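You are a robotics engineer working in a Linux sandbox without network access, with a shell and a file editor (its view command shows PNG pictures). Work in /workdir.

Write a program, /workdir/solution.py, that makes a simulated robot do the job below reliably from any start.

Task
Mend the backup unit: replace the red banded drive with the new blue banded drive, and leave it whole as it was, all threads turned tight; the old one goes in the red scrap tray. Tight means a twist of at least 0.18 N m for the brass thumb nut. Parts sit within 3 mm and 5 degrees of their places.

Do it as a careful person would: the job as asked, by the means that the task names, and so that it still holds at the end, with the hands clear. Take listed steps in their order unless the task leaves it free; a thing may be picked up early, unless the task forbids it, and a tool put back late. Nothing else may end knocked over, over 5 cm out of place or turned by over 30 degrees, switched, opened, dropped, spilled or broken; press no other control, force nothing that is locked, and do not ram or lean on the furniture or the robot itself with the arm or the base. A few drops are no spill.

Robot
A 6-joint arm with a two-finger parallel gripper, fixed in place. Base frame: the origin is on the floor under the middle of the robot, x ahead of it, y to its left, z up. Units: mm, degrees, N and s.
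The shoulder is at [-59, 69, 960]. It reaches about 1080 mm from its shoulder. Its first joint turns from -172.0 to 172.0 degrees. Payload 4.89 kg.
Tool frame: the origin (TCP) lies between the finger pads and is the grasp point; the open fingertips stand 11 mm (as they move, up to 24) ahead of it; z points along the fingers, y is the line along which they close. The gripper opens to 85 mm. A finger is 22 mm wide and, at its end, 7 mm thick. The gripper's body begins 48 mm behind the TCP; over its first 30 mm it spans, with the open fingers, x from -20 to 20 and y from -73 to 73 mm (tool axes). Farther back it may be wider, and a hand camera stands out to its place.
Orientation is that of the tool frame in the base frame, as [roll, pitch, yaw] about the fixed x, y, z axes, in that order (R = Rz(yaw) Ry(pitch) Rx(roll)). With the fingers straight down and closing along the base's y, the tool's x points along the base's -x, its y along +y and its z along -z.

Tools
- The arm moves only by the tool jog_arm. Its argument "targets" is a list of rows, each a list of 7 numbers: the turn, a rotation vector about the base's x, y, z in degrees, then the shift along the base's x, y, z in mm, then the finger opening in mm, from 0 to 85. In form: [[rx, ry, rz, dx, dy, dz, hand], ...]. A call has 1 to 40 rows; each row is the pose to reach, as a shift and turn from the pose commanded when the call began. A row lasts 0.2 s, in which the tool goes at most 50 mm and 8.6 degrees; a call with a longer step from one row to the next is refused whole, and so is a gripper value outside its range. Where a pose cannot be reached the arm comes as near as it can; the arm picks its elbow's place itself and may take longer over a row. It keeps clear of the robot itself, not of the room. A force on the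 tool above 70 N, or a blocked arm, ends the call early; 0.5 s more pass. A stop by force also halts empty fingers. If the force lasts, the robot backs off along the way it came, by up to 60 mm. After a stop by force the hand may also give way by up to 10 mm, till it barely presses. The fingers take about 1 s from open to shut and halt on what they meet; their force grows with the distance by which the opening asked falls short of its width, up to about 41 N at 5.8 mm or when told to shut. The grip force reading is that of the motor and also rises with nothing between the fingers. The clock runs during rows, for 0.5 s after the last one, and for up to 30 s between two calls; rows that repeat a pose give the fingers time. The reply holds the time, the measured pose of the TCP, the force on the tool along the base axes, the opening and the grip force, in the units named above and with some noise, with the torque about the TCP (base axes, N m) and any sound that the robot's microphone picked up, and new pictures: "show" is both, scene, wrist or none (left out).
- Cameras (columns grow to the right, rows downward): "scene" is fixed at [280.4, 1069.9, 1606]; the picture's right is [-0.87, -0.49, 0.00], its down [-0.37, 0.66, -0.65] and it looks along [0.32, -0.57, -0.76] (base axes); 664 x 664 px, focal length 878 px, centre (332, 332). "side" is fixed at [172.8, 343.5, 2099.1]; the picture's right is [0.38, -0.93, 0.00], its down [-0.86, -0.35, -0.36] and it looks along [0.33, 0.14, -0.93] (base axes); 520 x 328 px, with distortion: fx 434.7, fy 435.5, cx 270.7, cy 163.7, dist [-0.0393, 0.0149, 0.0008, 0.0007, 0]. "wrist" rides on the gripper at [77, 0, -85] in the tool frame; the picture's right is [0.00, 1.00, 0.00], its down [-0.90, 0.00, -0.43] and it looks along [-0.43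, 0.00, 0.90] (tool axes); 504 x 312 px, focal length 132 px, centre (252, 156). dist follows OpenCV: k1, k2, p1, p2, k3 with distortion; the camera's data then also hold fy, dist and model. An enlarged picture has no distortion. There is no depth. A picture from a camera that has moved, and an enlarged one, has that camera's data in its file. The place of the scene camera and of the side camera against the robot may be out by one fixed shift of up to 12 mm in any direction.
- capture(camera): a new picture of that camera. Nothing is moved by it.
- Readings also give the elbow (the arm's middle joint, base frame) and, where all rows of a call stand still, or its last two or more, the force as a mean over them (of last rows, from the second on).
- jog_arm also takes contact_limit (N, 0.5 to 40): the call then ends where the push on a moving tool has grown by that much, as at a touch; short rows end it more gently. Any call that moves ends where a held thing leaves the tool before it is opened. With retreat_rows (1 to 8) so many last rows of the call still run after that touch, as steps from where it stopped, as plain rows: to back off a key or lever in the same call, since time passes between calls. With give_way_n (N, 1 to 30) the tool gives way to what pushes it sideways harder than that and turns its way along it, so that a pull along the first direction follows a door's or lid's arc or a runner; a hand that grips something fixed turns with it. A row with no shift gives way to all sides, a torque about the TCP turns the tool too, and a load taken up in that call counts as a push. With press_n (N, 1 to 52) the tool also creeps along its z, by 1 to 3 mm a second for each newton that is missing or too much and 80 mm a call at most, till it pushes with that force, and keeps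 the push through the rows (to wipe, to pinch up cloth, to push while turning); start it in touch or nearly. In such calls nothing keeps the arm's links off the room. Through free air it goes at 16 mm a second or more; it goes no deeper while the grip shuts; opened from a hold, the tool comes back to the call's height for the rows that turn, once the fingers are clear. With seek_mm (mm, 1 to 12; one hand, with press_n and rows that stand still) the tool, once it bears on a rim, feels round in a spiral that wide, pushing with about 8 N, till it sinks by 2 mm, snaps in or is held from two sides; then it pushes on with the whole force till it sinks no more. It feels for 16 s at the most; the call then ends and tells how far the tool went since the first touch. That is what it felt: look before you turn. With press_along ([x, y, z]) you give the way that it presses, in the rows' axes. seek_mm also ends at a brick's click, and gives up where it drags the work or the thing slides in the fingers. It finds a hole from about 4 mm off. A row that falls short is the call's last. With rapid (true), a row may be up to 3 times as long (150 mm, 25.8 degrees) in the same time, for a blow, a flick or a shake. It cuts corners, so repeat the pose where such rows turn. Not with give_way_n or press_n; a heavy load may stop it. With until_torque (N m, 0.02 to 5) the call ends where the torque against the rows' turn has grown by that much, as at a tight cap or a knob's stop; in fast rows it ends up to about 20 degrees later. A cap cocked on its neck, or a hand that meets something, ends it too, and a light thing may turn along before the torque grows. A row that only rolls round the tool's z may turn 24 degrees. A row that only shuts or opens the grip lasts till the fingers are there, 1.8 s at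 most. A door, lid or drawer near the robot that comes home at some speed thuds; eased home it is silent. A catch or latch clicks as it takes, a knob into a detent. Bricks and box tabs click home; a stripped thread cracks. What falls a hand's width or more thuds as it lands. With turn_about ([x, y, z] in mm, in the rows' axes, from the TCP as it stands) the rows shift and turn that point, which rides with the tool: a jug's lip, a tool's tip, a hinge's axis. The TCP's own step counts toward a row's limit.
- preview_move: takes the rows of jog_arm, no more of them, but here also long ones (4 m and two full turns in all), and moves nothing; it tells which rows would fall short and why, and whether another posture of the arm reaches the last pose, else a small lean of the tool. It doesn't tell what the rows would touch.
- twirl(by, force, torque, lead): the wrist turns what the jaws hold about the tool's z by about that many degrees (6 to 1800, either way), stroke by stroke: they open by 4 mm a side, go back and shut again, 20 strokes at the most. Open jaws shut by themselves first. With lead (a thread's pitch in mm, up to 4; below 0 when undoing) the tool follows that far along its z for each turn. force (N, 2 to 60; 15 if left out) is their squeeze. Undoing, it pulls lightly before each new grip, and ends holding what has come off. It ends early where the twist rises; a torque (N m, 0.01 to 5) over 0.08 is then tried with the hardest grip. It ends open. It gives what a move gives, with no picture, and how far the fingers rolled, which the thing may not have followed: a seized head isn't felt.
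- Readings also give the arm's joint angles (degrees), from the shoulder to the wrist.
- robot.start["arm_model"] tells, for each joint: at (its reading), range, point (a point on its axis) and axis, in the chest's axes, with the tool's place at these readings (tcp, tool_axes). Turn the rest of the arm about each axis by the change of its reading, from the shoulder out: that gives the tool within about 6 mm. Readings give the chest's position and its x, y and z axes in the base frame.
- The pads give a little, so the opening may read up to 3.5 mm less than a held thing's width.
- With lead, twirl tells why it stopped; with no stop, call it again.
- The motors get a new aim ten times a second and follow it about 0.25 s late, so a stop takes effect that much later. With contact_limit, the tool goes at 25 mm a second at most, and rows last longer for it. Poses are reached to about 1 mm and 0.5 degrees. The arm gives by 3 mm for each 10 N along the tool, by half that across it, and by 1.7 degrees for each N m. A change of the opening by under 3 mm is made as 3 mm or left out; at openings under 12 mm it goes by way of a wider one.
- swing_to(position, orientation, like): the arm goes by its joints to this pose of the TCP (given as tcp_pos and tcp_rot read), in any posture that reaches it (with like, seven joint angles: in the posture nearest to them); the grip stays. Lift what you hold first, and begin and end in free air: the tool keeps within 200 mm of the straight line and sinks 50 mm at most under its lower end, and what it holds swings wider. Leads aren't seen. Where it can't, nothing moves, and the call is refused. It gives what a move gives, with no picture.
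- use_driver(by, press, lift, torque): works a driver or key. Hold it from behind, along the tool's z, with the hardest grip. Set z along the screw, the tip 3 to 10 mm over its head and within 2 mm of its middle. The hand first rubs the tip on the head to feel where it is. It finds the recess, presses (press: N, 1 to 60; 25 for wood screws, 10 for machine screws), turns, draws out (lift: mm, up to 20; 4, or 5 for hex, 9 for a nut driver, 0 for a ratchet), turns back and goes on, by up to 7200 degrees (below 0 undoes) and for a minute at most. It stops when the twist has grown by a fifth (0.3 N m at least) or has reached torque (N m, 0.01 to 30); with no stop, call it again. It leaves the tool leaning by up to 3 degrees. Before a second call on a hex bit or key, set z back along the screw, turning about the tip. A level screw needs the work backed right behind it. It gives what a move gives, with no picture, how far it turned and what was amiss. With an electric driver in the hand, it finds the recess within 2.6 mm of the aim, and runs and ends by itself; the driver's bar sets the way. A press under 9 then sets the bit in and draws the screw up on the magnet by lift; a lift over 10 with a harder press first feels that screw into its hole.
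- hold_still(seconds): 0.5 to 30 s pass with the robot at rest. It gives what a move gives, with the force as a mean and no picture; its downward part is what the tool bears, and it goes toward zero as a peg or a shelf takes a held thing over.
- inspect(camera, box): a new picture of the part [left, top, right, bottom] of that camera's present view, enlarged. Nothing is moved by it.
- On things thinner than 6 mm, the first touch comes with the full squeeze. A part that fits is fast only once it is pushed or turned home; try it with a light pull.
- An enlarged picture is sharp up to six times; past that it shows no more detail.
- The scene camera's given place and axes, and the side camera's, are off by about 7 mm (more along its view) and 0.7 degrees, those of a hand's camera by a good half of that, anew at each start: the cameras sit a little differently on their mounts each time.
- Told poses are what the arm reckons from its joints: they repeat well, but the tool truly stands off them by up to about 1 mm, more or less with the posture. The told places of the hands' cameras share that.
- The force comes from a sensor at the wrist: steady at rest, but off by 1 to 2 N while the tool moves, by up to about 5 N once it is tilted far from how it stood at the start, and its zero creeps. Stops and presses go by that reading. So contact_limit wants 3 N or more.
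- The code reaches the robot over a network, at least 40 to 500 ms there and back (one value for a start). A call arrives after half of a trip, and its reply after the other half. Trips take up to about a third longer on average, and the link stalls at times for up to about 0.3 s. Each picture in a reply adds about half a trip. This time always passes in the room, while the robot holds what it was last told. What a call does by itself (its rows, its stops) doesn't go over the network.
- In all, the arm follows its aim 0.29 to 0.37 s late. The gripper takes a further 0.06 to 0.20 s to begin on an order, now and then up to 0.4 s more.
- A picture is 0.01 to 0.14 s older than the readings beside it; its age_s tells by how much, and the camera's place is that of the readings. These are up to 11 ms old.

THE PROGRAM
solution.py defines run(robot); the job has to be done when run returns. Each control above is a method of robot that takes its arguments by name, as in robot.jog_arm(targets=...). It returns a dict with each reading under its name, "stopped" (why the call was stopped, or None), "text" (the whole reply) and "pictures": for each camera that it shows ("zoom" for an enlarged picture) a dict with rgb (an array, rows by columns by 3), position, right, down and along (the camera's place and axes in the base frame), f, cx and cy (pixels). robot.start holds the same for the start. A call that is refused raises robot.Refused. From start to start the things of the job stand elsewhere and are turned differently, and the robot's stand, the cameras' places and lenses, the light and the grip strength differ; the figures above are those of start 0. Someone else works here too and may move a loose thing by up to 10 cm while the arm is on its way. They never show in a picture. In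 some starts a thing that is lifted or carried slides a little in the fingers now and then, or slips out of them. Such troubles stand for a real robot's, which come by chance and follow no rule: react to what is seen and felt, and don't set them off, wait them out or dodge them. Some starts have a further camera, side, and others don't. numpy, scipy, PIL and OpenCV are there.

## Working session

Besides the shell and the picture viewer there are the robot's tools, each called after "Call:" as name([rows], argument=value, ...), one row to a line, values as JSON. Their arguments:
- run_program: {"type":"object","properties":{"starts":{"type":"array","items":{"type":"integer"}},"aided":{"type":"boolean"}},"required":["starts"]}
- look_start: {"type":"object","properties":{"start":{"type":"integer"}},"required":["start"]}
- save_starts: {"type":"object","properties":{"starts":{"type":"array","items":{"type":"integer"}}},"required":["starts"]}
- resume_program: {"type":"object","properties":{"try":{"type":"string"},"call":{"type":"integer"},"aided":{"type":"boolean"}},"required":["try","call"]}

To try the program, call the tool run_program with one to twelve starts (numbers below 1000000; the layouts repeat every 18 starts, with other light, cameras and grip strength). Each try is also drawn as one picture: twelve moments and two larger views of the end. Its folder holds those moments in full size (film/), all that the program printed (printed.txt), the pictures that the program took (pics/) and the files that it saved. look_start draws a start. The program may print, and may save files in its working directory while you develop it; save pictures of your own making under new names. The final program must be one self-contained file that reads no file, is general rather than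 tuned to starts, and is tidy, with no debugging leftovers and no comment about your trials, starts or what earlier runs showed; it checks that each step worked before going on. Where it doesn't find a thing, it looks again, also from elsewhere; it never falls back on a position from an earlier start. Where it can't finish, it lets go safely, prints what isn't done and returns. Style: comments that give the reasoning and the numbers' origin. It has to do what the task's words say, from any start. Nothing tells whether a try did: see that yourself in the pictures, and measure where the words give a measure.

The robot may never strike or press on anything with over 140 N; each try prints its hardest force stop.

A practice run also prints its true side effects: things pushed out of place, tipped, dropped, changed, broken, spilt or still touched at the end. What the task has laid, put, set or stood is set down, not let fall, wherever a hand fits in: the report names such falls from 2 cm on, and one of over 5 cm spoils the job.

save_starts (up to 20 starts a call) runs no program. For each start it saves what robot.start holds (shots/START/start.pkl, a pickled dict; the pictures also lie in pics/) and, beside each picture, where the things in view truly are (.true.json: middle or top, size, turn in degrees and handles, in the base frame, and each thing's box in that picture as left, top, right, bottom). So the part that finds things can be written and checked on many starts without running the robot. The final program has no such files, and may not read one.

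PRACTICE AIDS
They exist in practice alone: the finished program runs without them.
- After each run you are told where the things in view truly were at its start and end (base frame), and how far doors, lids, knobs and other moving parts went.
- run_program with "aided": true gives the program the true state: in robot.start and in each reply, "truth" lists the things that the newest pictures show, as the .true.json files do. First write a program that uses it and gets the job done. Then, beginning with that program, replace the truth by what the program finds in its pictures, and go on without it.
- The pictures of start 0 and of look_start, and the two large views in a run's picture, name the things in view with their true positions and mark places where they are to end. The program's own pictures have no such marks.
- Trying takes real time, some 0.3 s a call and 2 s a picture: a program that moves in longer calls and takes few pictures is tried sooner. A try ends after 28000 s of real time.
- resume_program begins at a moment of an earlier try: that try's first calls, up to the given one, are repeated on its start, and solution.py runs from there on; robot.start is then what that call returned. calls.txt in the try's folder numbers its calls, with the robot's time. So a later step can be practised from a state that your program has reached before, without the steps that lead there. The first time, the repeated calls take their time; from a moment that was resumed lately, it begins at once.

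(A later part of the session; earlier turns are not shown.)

```bash
cd /workdir && cat src/60_eyes.py
```

```text
# ---------------------------------------------------------------- seeing

def spot_unit(view, heights):
    """The unit's frame from one picture, or None: two brass patches that are the right size
    when put 124 mm apart on a level, with the black handle between them. The drawings in
    the leaflet are too small for that, so they would have to lie far under the bench."""
    best, least = None, 1.0
    for pair in itertools.combinations(view.patches(Nut.mask(view.rgb)), 2):
        rays = np.array([view.ray(middle) for _, middle, _ in pair])
        if rays[:, 2].max() > -0.3:
            continue
        rays /= -rays[:, 2:]
        nuts = view.pose.p + rays * 2 * STUD / np.linalg.norm(rays[0] - rays[1])
        frame = level(nuts.mean(0) - Nut.mark, heading(nuts[1] - nuts[0]))
        if not heights[0] < frame.p[2] < heights[1]:
            continue
        sizes = [np.sqrt(area) / view.scale(nut) for (area, _, _), nut in zip(pair, nuts)]
        handle = grid((-14, 0, 14), (0,), (-6,))
        plate = grid((-40, 40), (-32, 32), (LID_TOP,))
        dark, bright = (np.median(view.colours(view.project(frame(points)))) for points in (handle, plate))
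        miss = max(abs(size - 25) for size in sizes) / 8
        if dark < 0.6 * bright and miss < least:
            best, least = frame, miss
    return best


def spot_nut(view, guess, half):
    """Where the bore of an upright nut lies, within `half` mm of a guess, and how well the
    picture shows it. Only the nut's two rings are sought, as glare can bleach its colour."""
    nudges = grid(*[np.arange(-half, half + 0.1, 1.0)] * 2, *[(0,)] * 4)
    pose, share = search_shape([view], nut_shape, guess, nudges, (3, 3, 6, 0, 0, 0), slack=0.8)
    return fit_shape([view], bore_shape, pose, (1, 1, 0, 0, 0, 0), (0.6, 0.4))[0].p, share


def crossing(views, pixels):
    """The point nearest to the rays through a pixel of each view, and by how much they miss."""
    rays = [view.ray(pixel) for view, pixel in zip(views, pixels)]
    across = [np.eye(3) - np.outer(ray, ray) for ray in rays]
    point = np.linalg.lstsq(sum(across), sum(m @ view.pose.p for m, view in zip(across, views)),
                            rcond=None)[0]
    return point, sum(np.linalg.norm(m @ (point - view.pose.p)) for m, view in zip(across, views))


def sightings(views, part):
    """Rough poses for a part from two views: coloured patches that are seen in both and
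    have the length of the part's own."""
    found = []
    for pair in itertools.product(*(view.patches(part.mask(view.rgb), 40) for view in views)):
        middle, miss = crossing(views, [patch[1] for patch in pair])
        lengths = [np.linalg.norm(patch[2][1] - patch[2][0]) / view.scale(middle)
                   for view, patch in zip(views, pair)]
        if miss > 9 or max(abs(length / part.mark_length - 1) for length in lengths) > 0.3:
            continue
        R = np.eye(3)
        if part.mark_axis is not None:
            first, second = pair[0][2], pair[1][2]
            if (first[1] - first[0]) @ (second[1] - second[0]) < 0:
                second = second[::-1]
            ends = [crossing(views, pixels)[0] for pixels in zip(first, second)]
            R = turn((heading(ends[1] - ends[0]) - 90 * part.mark_axis) * UP)
        found.append(Pose(middle - R @ part.mark, R))
    return found


def identify(views, part, guess):
    """The part's full pose near a rough one, and the share of its outline that is seen."""
    shifts = grid(*[np.arange(-6, 6.1, 2)] * 3, *[(0,)] * 3)
    seeds = []
    for rotvec in part.turns:
        pose = guess * Pose(part.mark - turn(rotvec) @ part.mark, turn(rotvec))
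        scores = scan_shape(views, part.shape, pose, shifts, 1.6)
        seeds.append((scores.max(), pose.nudged(shifts[np.argmax(scores)])))
    seeds.sort(key=lambda seed: -seed[0])
    fits = [fit_shape(views, part.shape, pose, (4, 4, 4, 8, 8, 8), (3.0, 2.0, 1.0, 0.6))
            for _, pose in seeds[:4]]
    return max(fits, key=lambda fit: fit[1])


def bare_mat(view, unit):
    """A plan of the bench round the unit, and where on it the mat is bare: the largest
    bright area near the unit that no edge crosses."""
    plan = Plan(view, unit.shifted(MAT * UP), 480, 4.0)
    log = cv2.GaussianBlur(np.log(plan.rgb + 20), (0, 0), 1.0)
    slope = np.linalg.norm([*np.gradient(log, axis=(0, 1))], axis=0).max(-1)
    bare = plan.seen & (slope < 0.022) & (plan.rgb.min(-1) > 110)
    labels = cv2.connectedComponents(np.uint8(bare), connectivity=4)[1]
    near = np.hypot(*(np.indices(bare.shape) - plan.n)) * plan.step < 260
    return plan, bare & (labels == np.argmax(np.bincount(labels[near & bare], minlength=1)))


class Eyes:
    """The hand camera. Its pose is taken from the tool's, so that what it measures is right
    in the very readings that the arm is steered by."""

    def __init__(self, arm):
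        self.arm, self.lens = arm, arm.robot.start["pictures"]["wrist"]
        self.mount = self.told = arm.pose.inv() * told_camera(self.lens)
        self.gains = white_balance(self.lens["rgb"])

    def wide(self):
        picture = self.arm.note(self.arm.robot.capture(camera="wrist"))["pictures"]["wrist"]
        self.gains = white_balance(picture["rgb"])
        return View(picture, self.arm.pose * self.mount, self.gains)

    def look(self, points, margin):
        """An enlarged picture that shows the points with `margin` mm round them."""
        lens = View(self.lens, self.arm.pose * self.mount, 1.0)
        points = np.atleast_2d(points)
        pixels, margin = lens.project(points), margin * lens.scale(points.mean(0))
        low, high = pixels.min(0) - margin, pixels.max(0) + margin
        # Sharp up to six times. Whole steps keep the picture's proportions.
        steps = np.clip(np.ceil(((high - low) / lens.size).max() * 24), 4, 24)
        size = lens.size * steps / 24
        low = np.clip(np.round((low + high - size) / 2), 0, lens.size - size)
        reply = self.arm.robot.inspect(camera="wrist", box=[int(v) for v in (*low, *(low + size))])
        return View(self.arm.note(reply)["pictures"]["zoom"], self.arm.pose * self.mount, self.gains)

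    def calibrate(self, seen, unit):
        """Corrects the mount so that all sightings (tool pose, stud, view, pixel, weight) of
        the two nuts agree; returns the unit's frame and the largest miss in mm."""
        def misses(x):
            mount, frame = self.told.nudged(x[:6]), level(unit.p + x[6:9], unit.yaw + x[9])
            found = []
            for tool, stud, view, pixel, weight in seen:
                view.pose, nut = tool * mount, frame([stud, 0, 0])
                found += list(weight * (view.project(nut) - pixel) / view.scale(nut))
            # A sighting is good to 0.15 mm; the mount as told, to 4 mm and 0.4 degrees.
            return np.concatenate([found, 0.15 * x[:3] / 4, 0.15 * x[3:6] / 0.4])

        fit = least_squares(misses, np.zeros(10), loss="soft_l1", f_scale=0.3)
        self.mount = self.told.nudged(fit.x[:6])
        return level(unit.p + fit.x[6:9], unit.yaw + fit.x[9]), np.abs(fit.fun[:-6]).max()

    def confirm(self, part, pose, spread):
        """The part's pose if it is seen near the given one, else None."""
        view = self.look(part.corners(pose), 8)
        shifts = np.arange(-4, 4.1, 1.0)
        nudges = grid(shifts, shifts, (0,), (0,), (0,), (-2, 0, 2) if spread[5] else (0,))
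        pose, share = search_shape([view], part.shape, pose, nudges, spread)
        return pose if share >= part.agree else None

    def in_hand(self, part):
        """Measures how the part sits between the fingers; False if it is not made out. The
        pads leave it free only to slide along them and to tip about the closing line."""
        pose = self.arm.pose * part.held
        view = self.look(np.concatenate([part.corners(pose), part.corners(pose) - 10 * UP]), 4)
        nudges = grid(np.arange(-6, 6.1, 1.5), (0,), np.arange(-21, 4, 1.5), (0,),
                      np.arange(-16, 16.1, 2), (0,))
        pose, share = search_shape([view], part.shape, pose, nudges, part.play)
        if share >= part.agree_held:
            part.held = self.arm.pose.inv() * pose
        return share >= part.agree_held
```

```bash
cd /workdir && cat src/70_job.py; cat dev/wrap.py; cat dev/build.sh
```

```text
# ---------------------------------------------------------------- handling parts

class Bench:
    """Finds, takes, carries and sets down parts."""

    def __init__(self, robot):
        self.robot, self.arm = robot, Arm(robot)
        self.eyes = Eyes(self.arm)
        self.nuts, self.lid, self.bar = [Nut(), Nut()], Lid(), Bar()
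        self.old, self.new = Drive("red banded drive", redness, 70), Drive("blue banded drive", blueness, 36)
        self.parts = [self.lid, self.bar, *self.nuts, self.old, self.new]
        self.unit = self.front = self.tray = None
        self.spots = {}

    def z(self, height):
        """The height in the base frame of one in the unit's."""
        return self.unit.p[2] + height

    def travel(self, goal):
        """Over the unit, with 15 mm under the fingertips or under what they hold."""
        arm = self.arm
        lowest = min((pose * arm.load.held)(corners(*arm.load.box))[:, 2].min() - pose.p[2]
                     for pose in (arm.pose, goal)) if arm.load else -24
        arm.travel(goal, self.z(15) - lowest)

    def look_down(self, point, height, side=None):
        """Puts the camera over a point, with the TCP at a height in the unit's frame."""
        side = heading(self.front) if side is None else side
        place = np.append(point[:2], self.z(height)) - 65 * bearing(side)
        self.travel(self.arm.within_reach(Pose(place, hand(side))))

    def room(self, tool, part):
        """The least distance from the open hand to everything but the part it is to grip."""
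        things = [(other.pose, other.box) for other in self.parts if other is not part and other.pose]
        things.append((self.unit, ((-88, -56, MAT), (88, 56, BASE_TOP))))
        things += [(self.unit, ((x - 6, -6, BASE_TOP), (x + 6, 6, STUD_TIP))) for x in (-STUD, STUD)]
        points = tool(hand_points(part.opening))
        return min(distance_to_box(points, *thing) for thing in things)

    def choose(self, options, part, lift):
        """Of (tool pose, cost, result) the result whose pose is within reach, also `lift` mm
        higher, has up to 10 mm of room, and costs least, turning of the wrist included."""
        arm = self.arm
        scored = [(min(self.room(tool, part), 10) - cost
                   - abs(arm.posture(tool)[1] - arm.posture(arm.pose)[1]) / 150, result)
                  for tool, cost, result in options
                  if arm.reaches(tool) and arm.reaches(tool.shifted(lift * UP))]
        if not scored:
            raise Mishap(f"the {part.name} or its place is out of reach")
        return max(scored, key=lambda option: option[0])[1]

    def search(self, part):
        """Looks for a part round its last place, then all over the bench."""
        last = part.pose.p if part.pose else self.unit.p
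        places = [self.unit.p + ahead * self.front + along * self.unit.R[:, 0]
                  for ahead in (0, 180) for along in (-380, -190, 0, 190)]
        for place in [last] + sorted(places, key=lambda place: np.linalg.norm(place - last)):
            area = np.append(place[:2], self.z(MAT + 40))
            views = []
            for shift in (-40, 40):
                self.look_down(place + shift * self.unit.R[:, 0], 110)
                views.append(self.eyes.look(area, 190))
            for guess in sorted(sightings(views, part), key=lambda guess: np.linalg.norm(guess.p - last)):
                if self.may_be(part, guess) and self.examine(part, guess):
                    return
        raise Unfinished(f"the {part.name} is not to be found")

    def may_be(self, part, pose):
        """Rules out what is not on the bench, the other nut, and the drives that stay."""
        if not self.z(MAT - 12) < pose.p[2] < self.z(50):
            return False
        taken = [other.pose.p for other in self.parts if other is not part and other.pose
                 and type(other) is type(part) is Nut]
        if part is self.new:
            taken = [self.unit([x, 0, DRIVE_TOP]) for x in SLOTS if x != self.slot]
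        return all(np.linalg.norm(pose.p - place) > 12 for place in taken)

    def examine(self, part, guess):
        """Two close looks at what may be the part; True if it is."""
        views = []
        for shift in (45, -45):
            self.look_down(guess.p + shift * self.unit.R[:, 0], max(guess.p[2] - self.z(0) + 70, 40))
            views.append(self.eyes.look(part.corners(guess), 25))
        pose, share = identify(views, part, guess)
        if share >= part.agree:
            part.pose = pose
        return share >= part.agree

    def take(self, part, leans=(0,)):
        """Grips the part, wherever it now is, and lifts it clear of the unit."""
        arm = self.arm
        arm.opening = part.opening
        for _ in range(3):
            grasp = self.approach(part, leans) if part.pose else None
            if grasp:
                break
            self.search(part)
        else:
            raise Mishap(f"the {part.name} is not where it was seen")
        tool = part.pose * grasp
        arm.settle(tool.shifted(22 * UP))
        if not arm.feel(tool, 8):
            raise Mishap(f"the fingers met something beside the {part.name}")
        arm.settle(tool)
        tool = arm.pose
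        arm.grip(0)
        if abs(arm.width - part.width) > 3:
            raise Mishap(f"the fingers did not close on the {part.name}")
        # The pads square the part and bring it to their middle; along them it stays as seen.
        part.held = grasp.inv().shifted((tool.inv() * part.pose * grasp).p * (1, 0, 1))
        self.lift(part)

    def approach(self, part, leans):
        """Brings the open hand over the part and looks at it twice on the way down, since it
        may have been moved. Returns the grasp, or None if the part is not there."""
        grasps = [(part.grasp(side, lean), abs(lean) / 8) for side in part.sides for lean in leans]
        grasp = self.choose([(part.pose * g, cost, g) for g, cost in grasps], part, part.free_at)
        tool = part.pose * grasp
        # Down to 105 mm over the mat, the fingertips pass above the tallest parked part.
        high = max(40, self.z(MAT + 105) - tool.p[2])
        self.travel(self.arm.within_reach(tool.shifted(high * UP)))
        for height in (25, None):
            pose = self.eyes.confirm(part, part.pose, part.spread)
            if not pose:
                return None
            part.pose = pose
            if height and not self.arm.feel((pose * grasp).shifted(height * UP), 8):
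                return None
        return grasp

    def lift(self, part):
        """Draws the gripped part straight up until it is free, then up to carrying height."""
        arm = self.arm
        arm.load = part
        free = arm.pose.shifted(part.free_at * UP)
        if not any(arm.feel(arm.within_reach(free), part.pull) for _ in range(2)):
            raise Mishap(f"the {part.name} does not come free")
        self.raise_load()
        self.check_hold()
        self.raise_load()

    def raise_load(self):
        arm = self.arm
        arm.rise_to(arm.pose.p[2] + self.z(15) - arm.load.corners(arm.pose * arm.load.held)[:, 2].min())

    def check_hold(self):
        if not self.eyes.in_hand(self.arm.load):
            raise Mishap(f"the {self.arm.load.name} is not made out between the fingers")

    def bring(self, place, yaws, high, gap):
        """Carries the load to `high` mm over a place, level and turned to one of the yaws,
        then lowers it gently to `gap` mm. Returns the pose in which it is to stand."""
        arm, part = self.arm, self.arm.load
        targets = [level(place, yaw) for yaw in yaws]
        target = self.choose([(t * part.held.inv(), 0, t) for t in targets], part, high)
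        self.travel((target * part.held.inv()).shifted(high * UP))
        self.check_hold()
        if high > gap and not arm.feel((target * part.held.inv()).shifted(gap * UP), 6):
            raise Mishap(f"something is in the way of the {part.name}")
        return target

    def touch_down(self, target):
        """Lowers the load until it bears; returns how far over the target it then is."""
        arm, part = self.arm, self.arm.load
        for _ in range(2):  # the force reading drifts in motion, so an early stop is tried again
            arm.feel((target * part.held.inv()).shifted(-5 * UP), 4, step=2.5)
            if (arm.pose * part.held).p[2] < target.p[2] + 3:
                break
        else:
            self.eyes.in_hand(part)
        return (arm.pose * part.held).p[2] - target.p[2]

    def release(self, pose):
        """Lets go of the load, which stands in this pose, and draws the hand up."""
        arm, part = self.arm, self.arm.load
        part.pose = pose
        arm.grip(part.opening)
        arm.go(arm.within_reach(arm.pose.shifted(40 * UP)))

    def seat(self, place, yaws, depth):
        """Puts the load onto or into its place, which it enters by `depth` mm."""
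        arm, part = self.arm, self.arm.load
        high = max(depth + 8, self.z(15) - place[2] - part.box[0][2] if part is self.lid else 0)
        target = self.bring(place, yaws, high, depth + 8)
        for yaw in (0, 0, 0.8, -0.8):
            self.check_hold()
            aim = target.nudged(vec(0, 0, 0, 0, 0, yaw))
            arm.settle((aim * part.held.inv()).shifted((depth + 3) * UP))
            if self.touch_down(aim) < 3.5:
                return target
            # It stands on a stud's tip or on the slot's rim: feel round for the way in.
            arm.follow([arm.pose] * 3, press_n=5, seek_mm=4, press_along=[0, 0, -1])
            if (arm.pose * part.held).p[2] < target.p[2] + depth - 2 and self.touch_down(
                    level((arm.pose * part.held).p * (1, 1, 0) + target.p * UP, aim.yaw)) < 3.5:
                return target
            arm.feel(arm.pose.shifted((target.p[2] + depth + 6 - (arm.pose * part.held).p[2]) * UP), 10)
        raise Mishap(f"the {part.name} does not go into its place")

    def plan_spots(self, view):
        """Gives lid, bar and nuts each a spot on the bare mat: with up to 60 mm of room all
        round, so that the hand fits even if a part is shifted, and otherwise near the unit."""
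        plan, bare = bare_mat(view, self.unit)
        rows, columns = np.indices(bare.shape)
        points = plan.frame(np.dstack([columns - plan.n, rows - plan.n, 0 * rows]) * plan.step)
        # The upright hand reaches about 70 mm past the arm's span; 30 of them are kept in store.
        usable = np.linalg.norm((points - self.arm.base)[..., :2], axis=2) < self.arm.span + 40
        cost = np.linalg.norm(points - plan.frame.p, axis=2) / 8
        for part in (*self.nuts, self.lid, self.bar):
            half = np.ceil(vec(*part.box[1][:2]) / plan.step).astype(int)
            room = cv2.distanceTransform(np.pad(np.uint8(bare), 1), cv2.DIST_L2, 5)[1:-1, 1:-1] * plan.step
            room = cv2.erode(room, np.ones(2 * half[::-1] + 1, np.uint8))
            score = np.where(usable & (room > 15), np.minimum(room, 60) - cost, -np.inf)
            row, column = np.unravel_index(np.argmax(score), score.shape)
            if score[row, column] == -np.inf:
                raise Mishap(f"no free spot for the {part.name} is seen")
            self.spots[part] = points[row, column] - part.box[0][2] * UP
            cv2.rectangle(bare.view(np.uint8), (column, row) - half, (column, row) + half, 0, -1)

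    def park(self):
        """Sets the load down on its spot on the mat."""
        part = self.arm.load
        yaws = self.unit.yaw + vec(*part.sides)
        target = self.bring(self.spots[part], yaws, 75, 12)
        if self.touch_down(target) > 4:
            raise Mishap(f"something lies where the {part.name} is to go")
        self.release(level(np.append((self.arm.pose * part.held).p[:2], target.p[2]), target.yaw))


# ---------------------------------------------------------------- the job

class Job(Bench):
    slot = None

    def survey(self):
        """Finds the unit, calibrates the hand camera on it, and looks over the bench."""
        arm, eyes = self.arm, self.eyes
        heights = arm.base[2] + vec(-200, 50)  # a bench that this arm can work on
        for rough in self.rough_units(heights):
            self.set_unit(rough)
            arm.travel(Pose(rough.p + 120 * self.front + 170 * UP, hand(heading(self.front))), self.z(200))
            view, tool = eyes.wide(), arm.pose
            unit = spot_unit(eyes.look(rough.p, 110), heights)
            if unit:
                break
        else:
            raise Unfinished("the backup unit is not to be found")
        self.set_unit(unit)
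        self.calibrate()
        view.pose = tool * eyes.mount
        self.plan_spots(view)
        self.lid.pose, self.bar.pose = (self.unit.shifted(z * UP) for z in (LID_TOP, BAR_TOP))
        for nut, stud in zip(self.nuts, (STUD, -STUD)):
            nut.pose, nut.threaded = self.unit * Pose([stud, 0, 0]), True
        # The spare stands upright, so its band is as high over the board as the drive is long.
        plan = Plan(view, self.unit.shifted((BOARD + 95) * UP), 450, 2.0)
        bands = [blob for blob in plan.blobs(self.new.mask(plan.rgb), 300) if 55 < blob[1] < 90]
        self.spare = bands[0][0].p if bands else None
        self.tray = self.spot_tray(view)

    def rough_units(self, heights):
        """Where the unit may be: from the first pictures, then from a sweep of the hand camera."""
        arm = self.arm
        for picture in self.robot.start["pictures"].values():
            unit = spot_unit(View(picture, told_camera(picture), white_balance(picture["rgb"])), heights)
            if unit:
                yield unit
        for way in heading(arm.pose.p - arm.base) + vec(0, 35, -35, 70, -70):
            tool = Pose(arm.base + 520 * bearing(way) + 200 * UP, hand(way + 180))
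            arm.travel(tool, tool.p[2])
            unit = spot_unit(self.eyes.wide(), heights)
            if unit:
                yield unit

    def set_unit(self, frame):
        """The unit's x is to point away from the robot; `front` is its side towards the robot."""
        away = frame.p - self.arm.base
        self.unit = level(frame.p, frame.yaw + 180 * (frame.R[:, 0] @ away < 0))
        self.front = -self.unit.R[:, 1] * np.sign(self.unit.R[:, 1] @ away)

    def calibrate(self):
        """Looks at both nuts from all four sides, which shows how the camera sits across the
        tool, and twice leaning, which shows how it sits along it."""
        arm, front, along = self.arm, heading(self.front), self.unit.yaw
        seen = []
        for side, lean in ((front, 0), (front, -20), (along + 180, 0), (front + 180, 0), (along, 0), (along, 30)):
            tool = Pose(self.unit.p + 58 * UP, hand(side, lean))
            if not arm.reaches(tool):
                continue
            arm.go(tool)
            for stud in (STUD, -STUD):
                guess = self.unit * Pose([stud, 0, 0])
                view = self.eyes.look(guess.p, 30)
< truncated lines 293-348 >
...g(middle.R[:, 0]) + wrap(side - heading(middle.R[:, 0]))))
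        arm.settle(self.at_nut(stud, height, side, lean))

    def leave_nut(self, stud, height, side, lean):
        """Opens the fingers and takes them off a nut on its stud."""
        arm = self.arm
        arm.grip(38)
        if lean:
            self.stroke(stud, lean, (height, side), (height, side + wrap(heading(arm.base - self.unit([stud, 0, 0])) - side)))
        arm.go(arm.within_reach(arm.pose.shifted(36 * UP)))

    def unscrew(self, nut, stud):
        """Undoes a nut and lifts it off. A light pull after each turn tells when it is free."""
        arm = self.arm
        lean, low, high = self.wrench(stud)
        height, rise = 1.0, PITCH * (high - low) / 360
        self.reach_nut(stud, height, low, lean)
        for count in range(1, int(12 / rise)):
            rest = arm.force[2]
            arm.opening = 0
            self.stroke(stud, lean, (height, low), (height + rise, high))
            if abs(arm.width - nut.width) > 3:
                raise Mishap("the fingers did not close on the thumb nut")
            height = min(height + rise, THREAD + 1)
            if count * rise > 3 and count % round(1 / rise) == 0:
                # 2.5 mm make about 8 N on a nut that still holds; the unit lifts at 17 N.
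                tool = self.at_nut(stud, height, high, lean)
                arm.follow([tool.shifted(2.5 * UP)] * 4, origin=tool)
                if rest - arm.force[2] < 2.5:
                    break
                arm.follow([tool], origin=tool.shifted(2.5 * UP))
            arm.opening = 38
            self.stroke(stud, lean, (height, high), (height, low))
        else:
            raise Unfinished("a thumb nut does not come off")
        nut.threaded, nut.pose = False, self.unit * Pose([stud, 0, THREAD])
        nut.held = nut.grasp(0, lean).inv()
        if lean:
            arm.load = nut
            self.stroke(stud, lean, (height, high), (height, (low + high) / 2))
        self.lift(nut)

    def remove_nut(self, nut, stud):
        if nut.threaded:
            self.unscrew(nut, stud)
        else:
            self.take(nut, (0, -20))
        self.park()

    def remove(self, part):
        self.take(part)
        self.park()

    def find_old_drive(self):
        """Sees which slot holds the red band."""
        slots = [self.unit * Pose([x, 0, DRIVE_TOP]) for x in SLOTS]
        self.look_down(self.unit.p, 50, self.unit.yaw)
        view = self.eyes.look([slot.p for slot in slots], 45)
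        reds = [np.median(redness(view.colours(view.project(slot(grid((-2, 0, 2), range(-28, 29, 4), (0,)))))))
                for slot in slots]
        if max(reds) < 0.2:
            raise Mishap("no red banded drive is seen in the unit")
        self.slot, self.old.pose = SLOTS[np.argmax(reds)], slots[np.argmax(reds)]

    def find_tray(self):
        places = [self.unit.p + along * self.unit.R[:, 0] + ahead * self.front
                  for ahead in (0, 150) for along in (-220, 220)]
        for place in ([self.tray.p] if self.tray else []) + places:
            self.look_down(place, 110)
            tray = self.spot_tray(self.eyes.look(np.append(place[:2], self.z(BOARD)), 170))
            if tray:
                self.tray = tray
                return
        raise Unfinished("the scrap tray is not to be found")

    def scrap_old_drive(self):
        """Lays the old drive flat in the tray: its foot is set on the floor at a slant, and
        then its head is lowered while it swivels between the pads."""
        arm, drive = self.arm, self.old
        self.find_tray()
        self.take(drive)
        floor = self.z(BOARD + 4)

        def slanted(side):
            tool = Pose(R=hand(side, 45))
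            foot = (tool * drive.held)([[-5, 0, -100], [5, 0, -100]])
            foot = foot[np.argmin(foot[:, 2])]
            place = np.append(self.tray.p[:2], floor) + 50 * bearing(side)
            return tool.shifted(place - foot), place

        side = self.choose([(slanted(side)[0].shifted(-40 * UP), 0, side)
                            for side in (self.tray.yaw, self.tray.yaw + 180)], drive, 100)
        self.travel(slanted(side)[0].shifted(45 * UP))
        self.check_hold()
        tool, foot = slanted(side)
        arm.go(tool.shifted(45 * UP))
        arm.feel(tool.shifted(-6 * UP), 4)
        if abs(arm.pose.p[2] - tool.p[2]) > 5:
            raise Mishap("the old drive does not meet the tray's floor")
        # The finger's corner hangs 13.5 mm under the middle of the pad; 3 mm are kept clear.
        pads = arm.pose([0, 0, fingertips(drive.width) - 8]) - foot
        length = np.linalg.norm(pads)
        slopes = np.linspace(np.arcsin(pads[2] / length), np.arcsin(16.5 / length), 18)
        arm.follow([arm.pose.shifted(length * (np.sin(s) * UP - np.cos(s) * bearing(side)) - pads)
                    for s in slopes], contact_limit=20)
        arm.grip(80)
        drive.pose = None
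        arm.go(arm.pose.shifted(80 * UP - 30 * bearing(side)))

    def fit_new_drive(self):
        arm, drive = self.arm, self.new
        if not drive.pose and self.spare is not None:
            self.examine(drive, level(self.spare, self.unit.yaw))
        self.take(drive, (0, 10, 20, 25, 30, 35, 40))
        place = self.unit([self.slot, 0, DRIVE_TOP])
        target = self.seat(place, self.unit.yaw + vec(0, 180), BASE_TOP - DRIVE_TOP + 100)
        # The connector takes a firm push: 1.5 mm add about 5 N, and 30 N is the most it may need.
        rest, tool = arm.force[2], arm.pose
        for _ in range(16):
            arm.follow([tool.shifted(-1.5 * UP)] * 3, origin=tool)
            if "snap" in arm.heard or arm.force[2] - rest > 32:
                break
        snapped = "snap" in arm.heard
        arm.follow([tool.shifted((arm.force[2] - rest) * 0.3 * UP)], origin=tool)
        self.release(target)
        if not snapped:
            raise Mishap("the new drive did not snap home")

    def refit(self, part, top):
        """Puts the bar or the lid back over the studs."""
        self.take(part)
        thickness = 10 if part is self.bar else 3
        self.release(self.seat(self.unit([0, 0, top]), self.unit.yaw + vec(0, 180), STUD_TIP - top + thickness))
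        pose = self.eyes.confirm(part, part.pose, (1, 1, 4, 2, 2, 1))
        if not pose or abs(pose.p[2] - self.z(top)) > 3:
            raise Mishap(f"the {part.name} does not lie in its place")

    def refit_nut(self, nut, stud):
        """Sets a nut on its stud and runs it down until it bears."""
        arm = self.arm
        lean, low, high = self.wrench(stud)
        self.take(nut, (lean,))
        middle = (low + high) / 2 if lean else high
        nut.pose = self.seat(self.unit([stud, 0, THREAD]), [middle], STUD_TIP + 20 - THREAD)
        arm.grip(38)
        height, drop = THREAD + 1, PITCH * (high - low) / 360
        arm.settle(self.at_nut(stud, height, middle, lean))
        if lean:
            self.stroke(stud, lean, (height, middle), (height, high))
        for _ in range(int(11 / drop)):
            # Each stroke sinks 0.7 mm more than the thread, which presses the nut on with 2 N.
            arm.opening = 0
            if not self.stroke(stud, lean, (height, high), (height - drop - 0.7, low), until_torque=0.1):
                break
            arm.opening = 38
            lower = max(height - drop, 1.5)
            self.stroke(stud, lean, (height - drop - 0.7, low), (lower, high))
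            height = lower
        self.leave_nut(stud, height, heading(arm.pose.R[:, 0]), lean)
        nut.threaded, nut.pose = True, self.unit * Pose([stud, 0, 0])
        if not self.eyes.confirm(nut, nut.pose, (0.5, 0.5, 1, 0, 0, 0)):
            raise Mishap("the thumb nut has not gone down")

    def tighten(self, stud):
        """Turns the nut on in small steps, reading the torque about its axis at each."""
        arm = self.arm
        lean, low, high = self.wrench(stud)
        side = (low + high) / 2 + 45
        self.reach_nut(stud, 1.0, side, lean)

        def twist():
            return arm.torque[2] + np.cross(arm.pose.p - self.unit([stud, 0, 0]), arm.force)[2] / 1000

        rest = twist()
        arm.grip(0)
        for _ in range(24):
            arm.follow([self.at_nut(stud, 1.0, side - 4, lean)] * 3, origin=self.at_nut(stud, 1.0, side, lean))
            side -= 4
            if twist() - rest >= TIGHT:
                return self.leave_nut(stud, 1.0, side, lean)
        raise Mishap("the thumb nut does not get tight")

    def free_hand(self):
        """After a mishap: sets down what is still held, and takes the open hand up."""
        arm = self.arm
        if arm.load in self.spots:
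            self.raise_load()
            self.eyes.in_hand(arm.load)
            self.park()
        if arm.width > 3:
            arm.grip(min(arm.width + 14, 85))
        if self.unit:
            arm.rise_to(self.z(45))

    def attempt(self, step, *arguments):
        trouble = None
        for _ in range(6):
            try:
                if trouble:
                    self.free_hand()
                return step(*arguments)
            except Mishap as mishap:
                print(f"Trying again: {mishap}.")
                trouble = mishap
        raise Unfinished(trouble)

    def steps(self):
        far, near = zip(self.nuts, (STUD, -STUD))
        return [("find the unit", self.survey),
                ("take off the far nut", self.remove_nut, *far),
                ("take off the near nut", self.remove_nut, *near),
                ("take off the lid", self.remove, self.lid),
                ("take off the clamp bar", self.remove, self.bar),
                ("find the old drive", self.find_old_drive),
                ("lay the old drive in the tray", self.scrap_old_drive),
                ("put in the new drive", self.fit_new_drive),
                ("put back the clamp bar", self.refit, self.bar, BAR_TOP),
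                ("put back the lid", self.refit, self.lid, LID_TOP),
                ("put back the far nut", self.refit_nut, *far),
                ("put back the near nut", self.refit_nut, *near),
                ("tighten the near nut", self.tighten, -STUD),
                ("tighten the far nut", self.tighten, STUD)]


def run(robot):
    job = Job(robot)
    steps = job.steps()
    for done, (_, *step) in enumerate(steps):
        try:
            job.attempt(*step)
        except (Unfinished, robot.Refused) as reason:
            print(f"Stopped: {reason}. Not done: {'; '.join(step[0] for step in steps[done:])}.")
            break
    else:
        print("The drive is replaced, the unit is closed and both nuts are tight.")
    job.free_hand()
    job.arm.rise_to(job.z(120))


# ======== development logging (not part of the final file)
import traceback, pickle, time as _time
_LOG = open('log.txt', 'w')
def log(*a): print(*a, file=_LOG, flush=True)
np.set_printoptions(precision=1, suppress=True, linewidth=200)
_S = dict(n=0, job=None, truth={}, fit=0, calls=0)
def _ps(p):
    if p is None: return 'None'
    return '%s rv%s' % (p.p, turn_vector(p.R))
def _rel(p):
    j = _S['job']
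    if p is None: return 'None'
    return '%s yaw %.1f tilt %.1f' % (p.p, p.yaw, p.tilt)
def _draw(view, shape, pose, name):
    img = np.clip(view.rgb, 0, 255).astype(np.uint8)[:, :, ::-1].copy()
    for g in shape(pose.inv()(view.pose.p)):
        for u in view.project(pose(g[0])):
            if 0 <= u[0] < img.shape[1] - 1 and 0 <= u[1] < img.shape[0] - 1: img[int(round(u[1])), int(round(u[0]))] = (0, 255, 0)
    cv2.imwrite(name, img, [cv2.IMWRITE_JPEG_QUALITY, 90])
_note = Arm.note
def note(self, reply):
    r = _note(self, reply)
    if reply.get('pictures'):
        _S['truth'] = [t for t in reply.get('truth', []) if 'centre' in t]
    if not reply.get('pictures') or _S['calls'] == 0:
        log('  #%d t%.1f' % (_S['calls'], reply['t']), self.pose.p, reply['tcp_rot'], 'F', self.force, 'Mz %.2f' % self.torque[2], 'w', self.width, 'gf', reply['grip_force'], (reply['stopped'] or '')[:60], reply.get('heard') or '')
    _S['calls'] += 1
    return r
Arm.note = note
def _truth(key):
    return ' | '.join('%s y%s t%s' % (t['centre'], t['yaw'], t['tilt']) for t in _S['truth'] if key.split()[0] in t['name'])
def _wrapfit(fn, tag):
    def f(views, shape, guess, *a, **k):
        t0 = _time.process_time()
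        pose, share = fn(views, shape, guess, *a, **k)
        _S['fit'] += 1
        part = shape if isinstance(shape, Part) else None
        sh = part.shape if part else shape
        d = guess.inv() * pose
        log('    %s%d share %.2f moved %s -> %s  (%.1fs)' % (tag, _S['fit'], share, _ps(d), _rel(pose), _time.process_time() - t0))
        for i, v in enumerate(views): _draw(v, sh, pose, 'f%03d_%d.jpg' % (_S['fit'], i))
        pickle.dump(([(v.rgb.clip(0, 255).astype(np.uint8), v.pose.p, v.pose.R, v.f, v.centre) for v in views], guess.p, guess.R, pose.p, pose.R, share, _S['truth']), open('f%03d.pkl' % _S['fit'], 'wb'))
        return pose, share
    return f
search_shape = _wrapfit(search_shape, 'fit')
identify = _wrapfit(identify, 'ident')
def _wrapm(cls, name, after=None):
    fn = getattr(cls, name)
    def f(self, *a, **k):
        part = next((x for x in a if isinstance(x, Part)), None)
        log('>', name, part.name if part else '', [x for x in a if isinstance(x, (int, float, tuple))])
        try: r = fn(self, *a, **k)
        except (Mishap, Unfinished) as e:
            if not getattr(e, 'logged', 0): log('!!', type(e).__name__, e); e.logged = 1
            raise
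        if after: log('   <', name, after(self, part, r))
        return r
    setattr(cls, name, f)
_wrapm(Eyes, 'in_hand', lambda s, p, r: '%s held %s TRUE %s' % (r, _ps(p.held), _truth(p.name)))
_wrapm(Eyes, 'confirm', lambda s, p, r: '%s TRUE %s' % (_rel(r), _truth(p.name)))
_wrapm(Eyes, 'calibrate', lambda s, p, r: '%s miss %.2f mount %s' % (_rel(r[0]), r[1], _ps(s.told.inv() * s.mount)))
for _n in DEV_METHODS.split():
    if hasattr(Job, _n): _wrapm(Job, _n, (lambda s, p, r: r) if _n in ('touch_down',) else (lambda s, p, r: '%s TRUE %s' % (r, _truth(p.name))) if _n == 'examine' else None)
_init = Job.__init__
def __init(self, robot):
    _S['job'] = self; _init(self, robot)
Job.__init__ = __init
_run = run
def run(robot):
    try: (DEV_RUN or _run)(robot)
    except Exception:
        log(traceback.format_exc()); print(traceback.format_exc()[-600:])
    log('END')
#!/bin/bash
# build.sh [final | extra.py]
cd /workdir
cat src/*.py > solution.py
if [ "$1" != final ]; then
  echo -e '\n\nDEV_RUN = None\nDEV_METHODS = "survey take search examine lift bring touch_down release seat park unscrew remove remove_nut find_old_drive find_tray scrap_old_drive fit_new_drive refit refit_nut tighten free_hand right_up turn_over"' >> solution.py
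  [ -n "$1" ] && cat "$1" >> solution.py
  cat dev/wrap.py >> solution.py
fi
python3 -m py_compile solution.py && wc -l solution.py
```

```bash
cd /workdir && sed -n 280,352p src/70_job.py
```

```text
    def calibrate(self):
        """Looks at both nuts from all four sides, which shows how the camera sits across the
        tool, and twice leaning, which shows how it sits along it."""
        arm, front, along = self.arm, heading(self.front), self.unit.yaw
        seen = []
        for side, lean in ((front, 0), (front, -20), (along + 180, 0), (front + 180, 0), (along, 0), (along, 30)):
            tool = Pose(self.unit.p + 58 * UP, hand(side, lean))
            if not arm.reaches(tool):
                continue
            arm.go(tool)
            for stud in (STUD, -STUD):
                guess = self.unit * Pose([stud, 0, 0])
                view = self.eyes.look(guess.p, 30)
                bore, share = spot_nut(view, guess, 15)
                if share >= Nut.agree:
                    seen.append((arm.pose, stud, view, view.project(bore), 0.5 if lean else 1))
            if len(seen) >= 2:
                self.unit, miss = self.eyes.calibrate(seen, self.unit)
        if len(seen) < 8 or miss > 1.5:
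            raise Mishap("the views of the nuts do not agree")

    def spot_tray(self, view):
        """The scrap tray's rim, or None."""
        plan = Plan(view, self.unit.shifted((BOARD + 26) * UP), 450, 2.0)
        for frame, length, width, _ in plan.blobs(redness(plan.rgb) > 0.3, 8000):
            if 125 < length < 180 and 100 < width < 150:
                nudges = grid(*[np.arange(-16, 17, 4)] * 2, (0,), (0,), (0,), (-8, -4, 0, 4, 8))
                return search_shape([view], tray_shape, frame, nudges, (5, 5, 0, 0, 0, 4), slack=3)[0]
        return None

    # The nuts are turned by strokes about their own axis. Where the arm cannot reach with the
    # fingers straight down, the hand leans towards the robot and makes shorter strokes.

    def wrench(self, stud):
        """The lean of the hand at a stud, and the least and greatest side it can turn to."""
        nut, place = self.nuts[0], self.unit([stud, 0, 0])
        inward = heading(self.arm.base - place)
        for lean in (0, -20, -25, -30):
            def sides(height):
                return [side for side in inward + np.arange(-180, 181, 4)
                        if self.arm.reaches(Pose(place + height * UP) * nut.grasp(side, lean))]

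            runs = np.split(sides(12), np.flatnonzero(np.diff(sides(12)) > 5) + 1)
            run = max(runs, key=len)
            if len(run) > 25 and sides(45):
                return lean, run[0] + 2, run[-1] - 2
        raise Unfinished("a thumb nut is out of reach")

    def at_nut(self, stud, height, side, lean):
        return Pose(self.unit([stud, 0, height])) * self.nuts[0].grasp(side, lean)

    def stroke(self, stud, lean, start, end, **options):
        """Turns the hand about a stud from one (height, side) to another. The rows are
        reckoned from the planned poses, so that errors do not add up from stroke to stroke."""
        # A row may roll the upright tool by 24 degrees, but turn a leaning one only by 8.6.
        count = int(abs(end[1] - start[1]) / (8.4 if lean else 23)) + 2
        path = [self.at_nut(stud, *step, lean) for step in np.linspace(start, end, count)]
        return self.arm.follow(path, origin=path[0], **options)

    def reach_nut(self, stud, height, side, lean):
        """Brings the open fingers round a nut on its stud."""
        arm = self.arm
        arm.opening = 38
        middle = self.at_nut(stud, height, heading(arm.base - self.unit([stud, 0, 0])) if lean else side, lean)
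        self.travel(arm.within_reach(middle.shifted(26 * UP)))
        if not arm.feel(middle, 8):
            raise Mishap("the fingers met something beside the thumb nut")
        if lean:
            self.stroke(stud, lean, (height, heading(middle.R[:, 0])), (height, heading(middle.R[:, 0]) + wrap(side - heading(middle.R[:, 0]))))
        arm.settle(self.at_nut(stud, height, side, lean))

    def leave_nut(self, stud, height, side, lean):
        """Opens the fingers and takes them off a nut on its stud."""
```

Call:
run_program(starts=[11,4,15,2,7,12], aided=true)

```text
start 11: the program ran to its end; ended at 5 s after 3 calls; force stops 0; side effects: none; picture: runs/010_start11/film.png
truly, at the start (base frame, mm): silver unit lid middle [565.0, 554.0, 859.0], turned -90.0 degrees; blue banded drive middle [565.0, 724.0, 800.0], turned -90.0 degrees; brass thumb nut middle [565.0, 616.0, 883.0], turned -90.0 degrees; brass thumb nut middle [565.0, 492.0, 883.0], turned -90.0 degrees; red scrap tray top [565.0, 349.0, 754.0], turned 90.0 degrees; teal staff t-shirt middle [761.0, 116.0, 796.0], its own corners (two of the hem, then the upper outer ends) [[672.0, 142.0, 746.0], [721.0, 124.0, 745.0], [664.0, 57.0, 759.0], [693.0, 67.0, 745.0]], the middle of its top edge [799.0, 119.0, 840.0], 10% lying open; red scrap tray middle [565.0, 349.0, 763.0], turned -90.0 degrees; white washing tub middle [762.0, 117.0, 780.0], turned -90.0 degrees; white plug middle [452.0, -4.0, 744.0], turned 0.0 degrees; mini computer middle [595.0, -89.0, 770.0], turned -90.0 degrees
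truly, at the end (base frame, mm): silver unit lid middle [565.0, 554.0, 859.0], turned -90.0 degrees; blue banded drive middle [565.0, 724.0, 800.0], turned -90.0 degrees; brass thumb nut middle [565.0, 616.0, 883.0], turned -90.0 degrees; brass thumb nut middle [565.0, 492.0, 883.0], turned -90.0 degrees; red scrap tray top [565.0, 349.0, 754.0], turned 90.0 degrees; backup unit middle [565.0, 554.0, 817.0], turned -90.0 degrees; repair parts board middle [620.0, 554.0, 760.0], turned -90.0 degrees; red scrap tray middle [565.0, 349.0, 763.0], turned -90.0 degrees
             ~~^^^^^^^^^^^^^^^
  File "solution.py", line 1002, in survey
    view, tool = eyes.wide(), arm.pose
                 ~~~~~~~~~^^
  File "solution.py", line 708, in wide
    picture = self.arm.note(self.arm.robot.capture(camera="wrist"))["pictures"]["wrist"]
              ~~~~~~~~~~~~~^^^^^^^^^^^^^^^^^^^^^^^^^^^^^^^^^^^^^^^^
  File "solution.py", line 1373, in note
    r = _note(self, reply)
  File "solution.py", line 506, in note
    rotation = Rotation.from_euler("xyz", reply["tcp_rot"], degrees=True)
                                          ~~~~~^^^^^^^^^^^
KeyError: 'tcp_rot'

start 4: the program ran to its end; ended at 5 s after 3 calls; force stops 0; side effects: none; picture: runs/010_start4/film.png
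truly, at the start (base frame, mm): silver unit lid middle [565.0, 704.0, 859.0], turned -90.0 degrees; blue banded drive middle [565.0, 874.0, 800.0], turned -90.0 degrees; brass thumb nut middle [565.0, 766.0, 883.0], turned -90.0 degrees; brass thumb nut middle [565.0, 642.0, 883.0], turned -90.0 degrees; red scrap tray top [565.0, 499.0, 754.0], turned 90.0 degrees
truly, at the end (base frame, mm): silver unit lid middle [565.0, 704.0, 859.0], turned -90.0 degrees; blue banded drive middle [565.0, 874.0, 800.0], turned -90.0 degrees; brass thumb nut middle [565.0, 766.0, 883.0], turned -90.0 degrees; brass thumb nut middle [565.0, 642.0, 883.0], turned -90.0 degrees; red scrap tray top [565.0, 499.0, 754.0], turned 90.0 degrees; backup unit middle [565.0, 704.0, 817.0], turned -90.0 degrees; repair parts board middle [620.0, 704.0, 760.0], turned -90.0 degrees; red scrap tray middle [565.0, 499.0, 763.0], turned -90.0 degrees
             ~~^^^^^^^^^^^^^^^
  File "solution.py", line 1002, in survey
    view, tool = eyes.wide(), arm.pose
                 ~~~~~~~~~^^
  File "solution.py", line 708, in wide
    picture = self.arm.note(self.arm.robot.capture(camera="wrist"))["pictures"]["wrist"]
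              ~~~~~~~~~~~~~^^^^^^^^^^^^^^^^^^^^^^^^^^^^^^^^^^^^^^^^
  File "solution.py", line 1373, in note
    r = _note(self, reply)
  File "solution.py", line 506, in note
    rotation = Rotation.from_euler("xyz", reply["tcp_rot"], degrees=True)
                                          ~~~~~^^^^^^^^^^^
KeyError: 'tcp_rot'

start 15: the program ran to its end; ended at 5 s after 3 calls; force stops 0; side effects: none; picture: runs/010_start15/film.png
truly, at the start (base frame, mm): silver unit lid middle [615.0, 654.0, 859.0], turned -90.0 degrees; blue banded drive middle [615.0, 824.0, 800.0], turned -90.0 degrees; brass thumb nut middle [615.0, 716.0, 883.0], turned -90.0 degrees; brass thumb nut middle [615.0, 592.0, 883.0], turned -90.0 degrees; red scrap tray top [615.0, 449.0, 754.0], turned 90.0 degrees
truly, at the end (base frame, mm): silver unit lid middle [615.0, 654.0, 859.0], turned -90.0 degrees; blue banded drive middle [615.0, 824.0, 800.0], turned -90.0 degrees; brass thumb nut middle [615.0, 716.0, 883.0], turned -90.0 degrees; brass thumb nut middle [615.0, 592.0, 883.0], turned -90.0 degrees; red scrap tray top [615.0, 449.0, 754.0], turned 90.0 degrees; backup unit middle [615.0, 654.0, 817.0], turned -90.0 degrees; repair parts board middle [670.0, 654.0, 760.0], turned -90.0 degrees; red scrap tray middle [615.0, 449.0, 763.0], turned -90.0 degrees
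             ~~^^^^^^^^^^^^^^^
  File "solution.py", line 1002, in survey
    view, tool = eyes.wide(), arm.pose
                 ~~~~~~~~~^^
  File "solution.py", line 708, in wide
    picture = self.arm.note(self.arm.robot.capture(camera="wrist"))["pictures"]["wrist"]
              ~~~~~~~~~~~~~^^^^^^^^^^^^^^^^^^^^^^^^^^^^^^^^^^^^^^^^
  File "solution.py", line 1373, in note
    r = _note(self, reply)
  File "solution.py", line 506, in note
    rotation = Rotation.from_euler("xyz", reply["tcp_rot"], degrees=True)
                                          ~~~~~^^^^^^^^^^^
KeyError: 'tcp_rot'

start 2: the program ran to its end; ended at 5 s after 3 calls; force stops 0; side effects: none; picture: runs/010_start2/film.png
truly, at the start (base frame, mm): silver unit lid middle [515.0, 654.0, 859.0], turned -90.0 degrees; blue banded drive middle [515.0, 824.0, 800.0], turned -90.0 degrees; brass thumb nut middle [515.0, 716.0, 883.0], turned -90.0 degrees; brass thumb nut middle [515.0, 592.0, 883.0], turned -90.0 degrees; red scrap tray top [515.0, 449.0, 754.0], turned 90.0 degrees; red scrap tray middle [515.0, 449.0, 763.0], turned -90.0 degrees; teal staff t-shirt middle [711.0, 217.0, 796.0], its own corners (two of the hem, then the upper outer ends) [[622.0, 243.0, 746.0], [670.0, 224.0, 745.0], [614.0, 157.0, 759.0], [643.0, 167.0, 745.0]], the middle of its top edge [749.0, 220.0, 840.0], 10% lying open; white washing tub middle [712.0, 217.0, 780.0], turned -90.0 degrees
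truly, at the end (base frame, mm): silver unit lid middle [515.0, 654.0, 859.0], turned -90.0 degrees; blue banded drive middle [515.0, 824.0, 800.0], turned -90.0 degrees; brass thumb nut middle [515.0, 716.0, 883.0], turned -90.0 degrees; brass thumb nut middle [515.0, 592.0, 883.0], turned -90.0 degrees; red scrap tray top [515.0, 449.0, 754.0], turned 90.0 degrees; backup unit middle [515.0, 654.0, 817.0], turned -90.0 degrees; repair parts board middle [570.0, 654.0, 760.0], turned -90.0 degrees; red scrap tray middle [515.0, 449.0, 763.0], turned -90.0 degrees
             ~~^^^^^^^^^^^^^^^
  File "solution.py", line 1002, in survey
    view, tool = eyes.wide(), arm.pose
                 ~~~~~~~~~^^
  File "solution.py", line 708, in wide
    picture = self.arm.note(self.arm.robot.capture(camera="wrist"))["pictures"]["wrist"]
              ~~~~~~~~~~~~~^^^^^^^^^^^^^^^^^^^^^^^^^^^^^^^^^^^^^^^^
  File "solution.py", line 1373, in note
    r = _note(self, reply)
  File "solution.py", line 506, in note
    rotation = Rotation.from_euler("xyz", reply["tcp_rot"], degrees=True)
                                          ~~~~~^^^^^^^^^^^
KeyError: 'tcp_rot'

start 7: the program ran to its end; ended at 7 s after 4 calls; force stops 0; side effects: none; picture: runs/010_start7/film.png
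truly, at the start (base frame, mm): silver unit lid middle [515.0, 654.0, 859.0], turned -90.0 degrees; blue banded drive middle [515.0, 824.0, 800.0], turned -90.0 degrees; brass thumb nut middle [515.0, 716.0, 883.0], turned -90.0 degrees; brass thumb nut middle [515.0, 592.0, 883.0], turned -90.0 degrees; red scrap tray top [515.0, 449.0, 754.0], turned 90.0 degrees; mini computer middle [545.0, 11.0, 770.0], turned -90.0 degrees; teal staff t-shirt middle [711.0, 217.0, 796.0], its own corners (two of the hem, then the upper outer ends) [[622.0, 243.0, 746.0], [670.0, 224.0, 745.0], [614.0, 157.0, 759.0], [643.0, 167.0, 745.0]], the middle of its top edge [749.0, 220.0, 840.0], 10% lying open; white plug middle [402.0, 96.0, 744.0], turned 0.0 degrees; white washing tub middle [712.0, 217.0, 780.0], turned -90.0 degrees; black plug middle [350.0, 96.0, 745.0], turned 0.0 degrees; test console middle [545.0, -201.0, 796.0], turned -90.0 degrees; blue plug middle [298.0, 98.0, 746.0], turned 0.0 degrees; red plug middle [246.0, 96.0, 745.0], turned 0.0 degrees
truly, at the end (base frame, mm): silver unit lid middle [515.0, 654.0, 859.0], turned -90.0 degrees; blue banded drive middle [515.0, 824.0, 800.0], turned -90.0 degrees; brass thumb nut middle [515.0, 716.0, 883.0], turned -90.0 degrees; brass thumb nut middle [515.0, 592.0, 883.0], turned -90.0 degrees; red scrap tray top [515.0, 449.0, 754.0], turned 90.0 degrees; backup unit middle [515.0, 654.0, 817.0], turned -90.0 degrees; repair parts board middle [570.0, 654.0, 760.0], turned -90.0 degrees; red scrap tray middle [515.0, 449.0, 763.0], turned -90.0 degrees
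             ~~^^^^^^^^^^^^^^^
  File "solution.py", line 1002, in survey
    view, tool = eyes.wide(), arm.pose
                 ~~~~~~~~~^^
  File "solution.py", line 708, in wide
    picture = self.arm.note(self.arm.robot.capture(camera="wrist"))["pictures"]["wrist"]
              ~~~~~~~~~~~~~^^^^^^^^^^^^^^^^^^^^^^^^^^^^^^^^^^^^^^^^
  File "solution.py", line 1373, in note
    r = _note(self, reply)
  File "solution.py", line 506, in note
    rotation = Rotation.from_euler("xyz", reply["tcp_rot"], degrees=True)
                                          ~~~~~^^^^^^^^^^^
KeyError: 'tcp_rot'

start 12: the program ran to its end; ended at 7 s after 4 calls; force stops 0; side effects: none; picture: runs/010_start12/film.png
truly, at the start (base frame, mm): silver unit lid middle [515.0, 704.0, 859.0], turned -90.0 degrees; blue banded drive middle [515.0, 874.0, 800.0], turned -90.0 degrees; brass thumb nut middle [515.0, 766.0, 883.0], turned -90.0 degrees; brass thumb nut middle [515.0, 642.0, 883.0], turned -90.0 degrees; red scrap tray top [515.0, 499.0, 754.0], turned 90.0 degrees; black plug middle [350.0, 146.0, 745.0], turned 0.0 degrees; blue plug middle [298.0, 148.0, 746.0], turned 0.0 degrees; white plug middle [402.0, 146.0, 744.0], turned 0.0 degrees; red plug middle [246.0, 146.0, 745.0], turned 0.0 degrees; red scrap tray middle [515.0, 499.0, 763.0], turned -90.0 degrees
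truly, at the end (base frame, mm): silver unit lid middle [515.0, 704.0, 859.0], turned -90.0 degrees; blue banded drive middle [515.0, 874.0, 800.0], turned -90.0 degrees; brass thumb nut middle [515.0, 766.0, 883.0], turned -90.0 degrees; brass thumb nut middle [515.0, 642.0, 883.0], turned -90.0 degrees; red scrap tray top [515.0, 499.0, 754.0], turned 90.0 degrees; backup unit middle [515.0, 704.0, 817.0], turned -90.0 degrees; repair parts board middle [570.0, 704.0, 760.0], turned -90.0 degrees; red scrap tray middle [515.0, 499.0, 763.0], turned -90.0 degrees
             ~~^^^^^^^^^^^^^^^
  File "solution.py", line 1002, in survey
    view, tool = eyes.wide(), arm.pose
                 ~~~~~~~~~^^
  File "solution.py", line 708, in wide
    picture = self.arm.note(self.arm.robot.capture(camera="wrist"))["pictures"]["wrist"]
              ~~~~~~~~~~~~~^^^^^^^^^^^^^^^^^^^^^^^^^^^^^^^^^^^^^^^^
  File "solution.py", line 1373, in note
    r = _note(self, reply)
  File "solution.py", line 506, in note
    rotation = Rotation.from_euler("xyz", reply["tcp_rot"], degrees=True)
                                          ~~~~~^^^^^^^^^^^
KeyError: 'tcp_rot'
```

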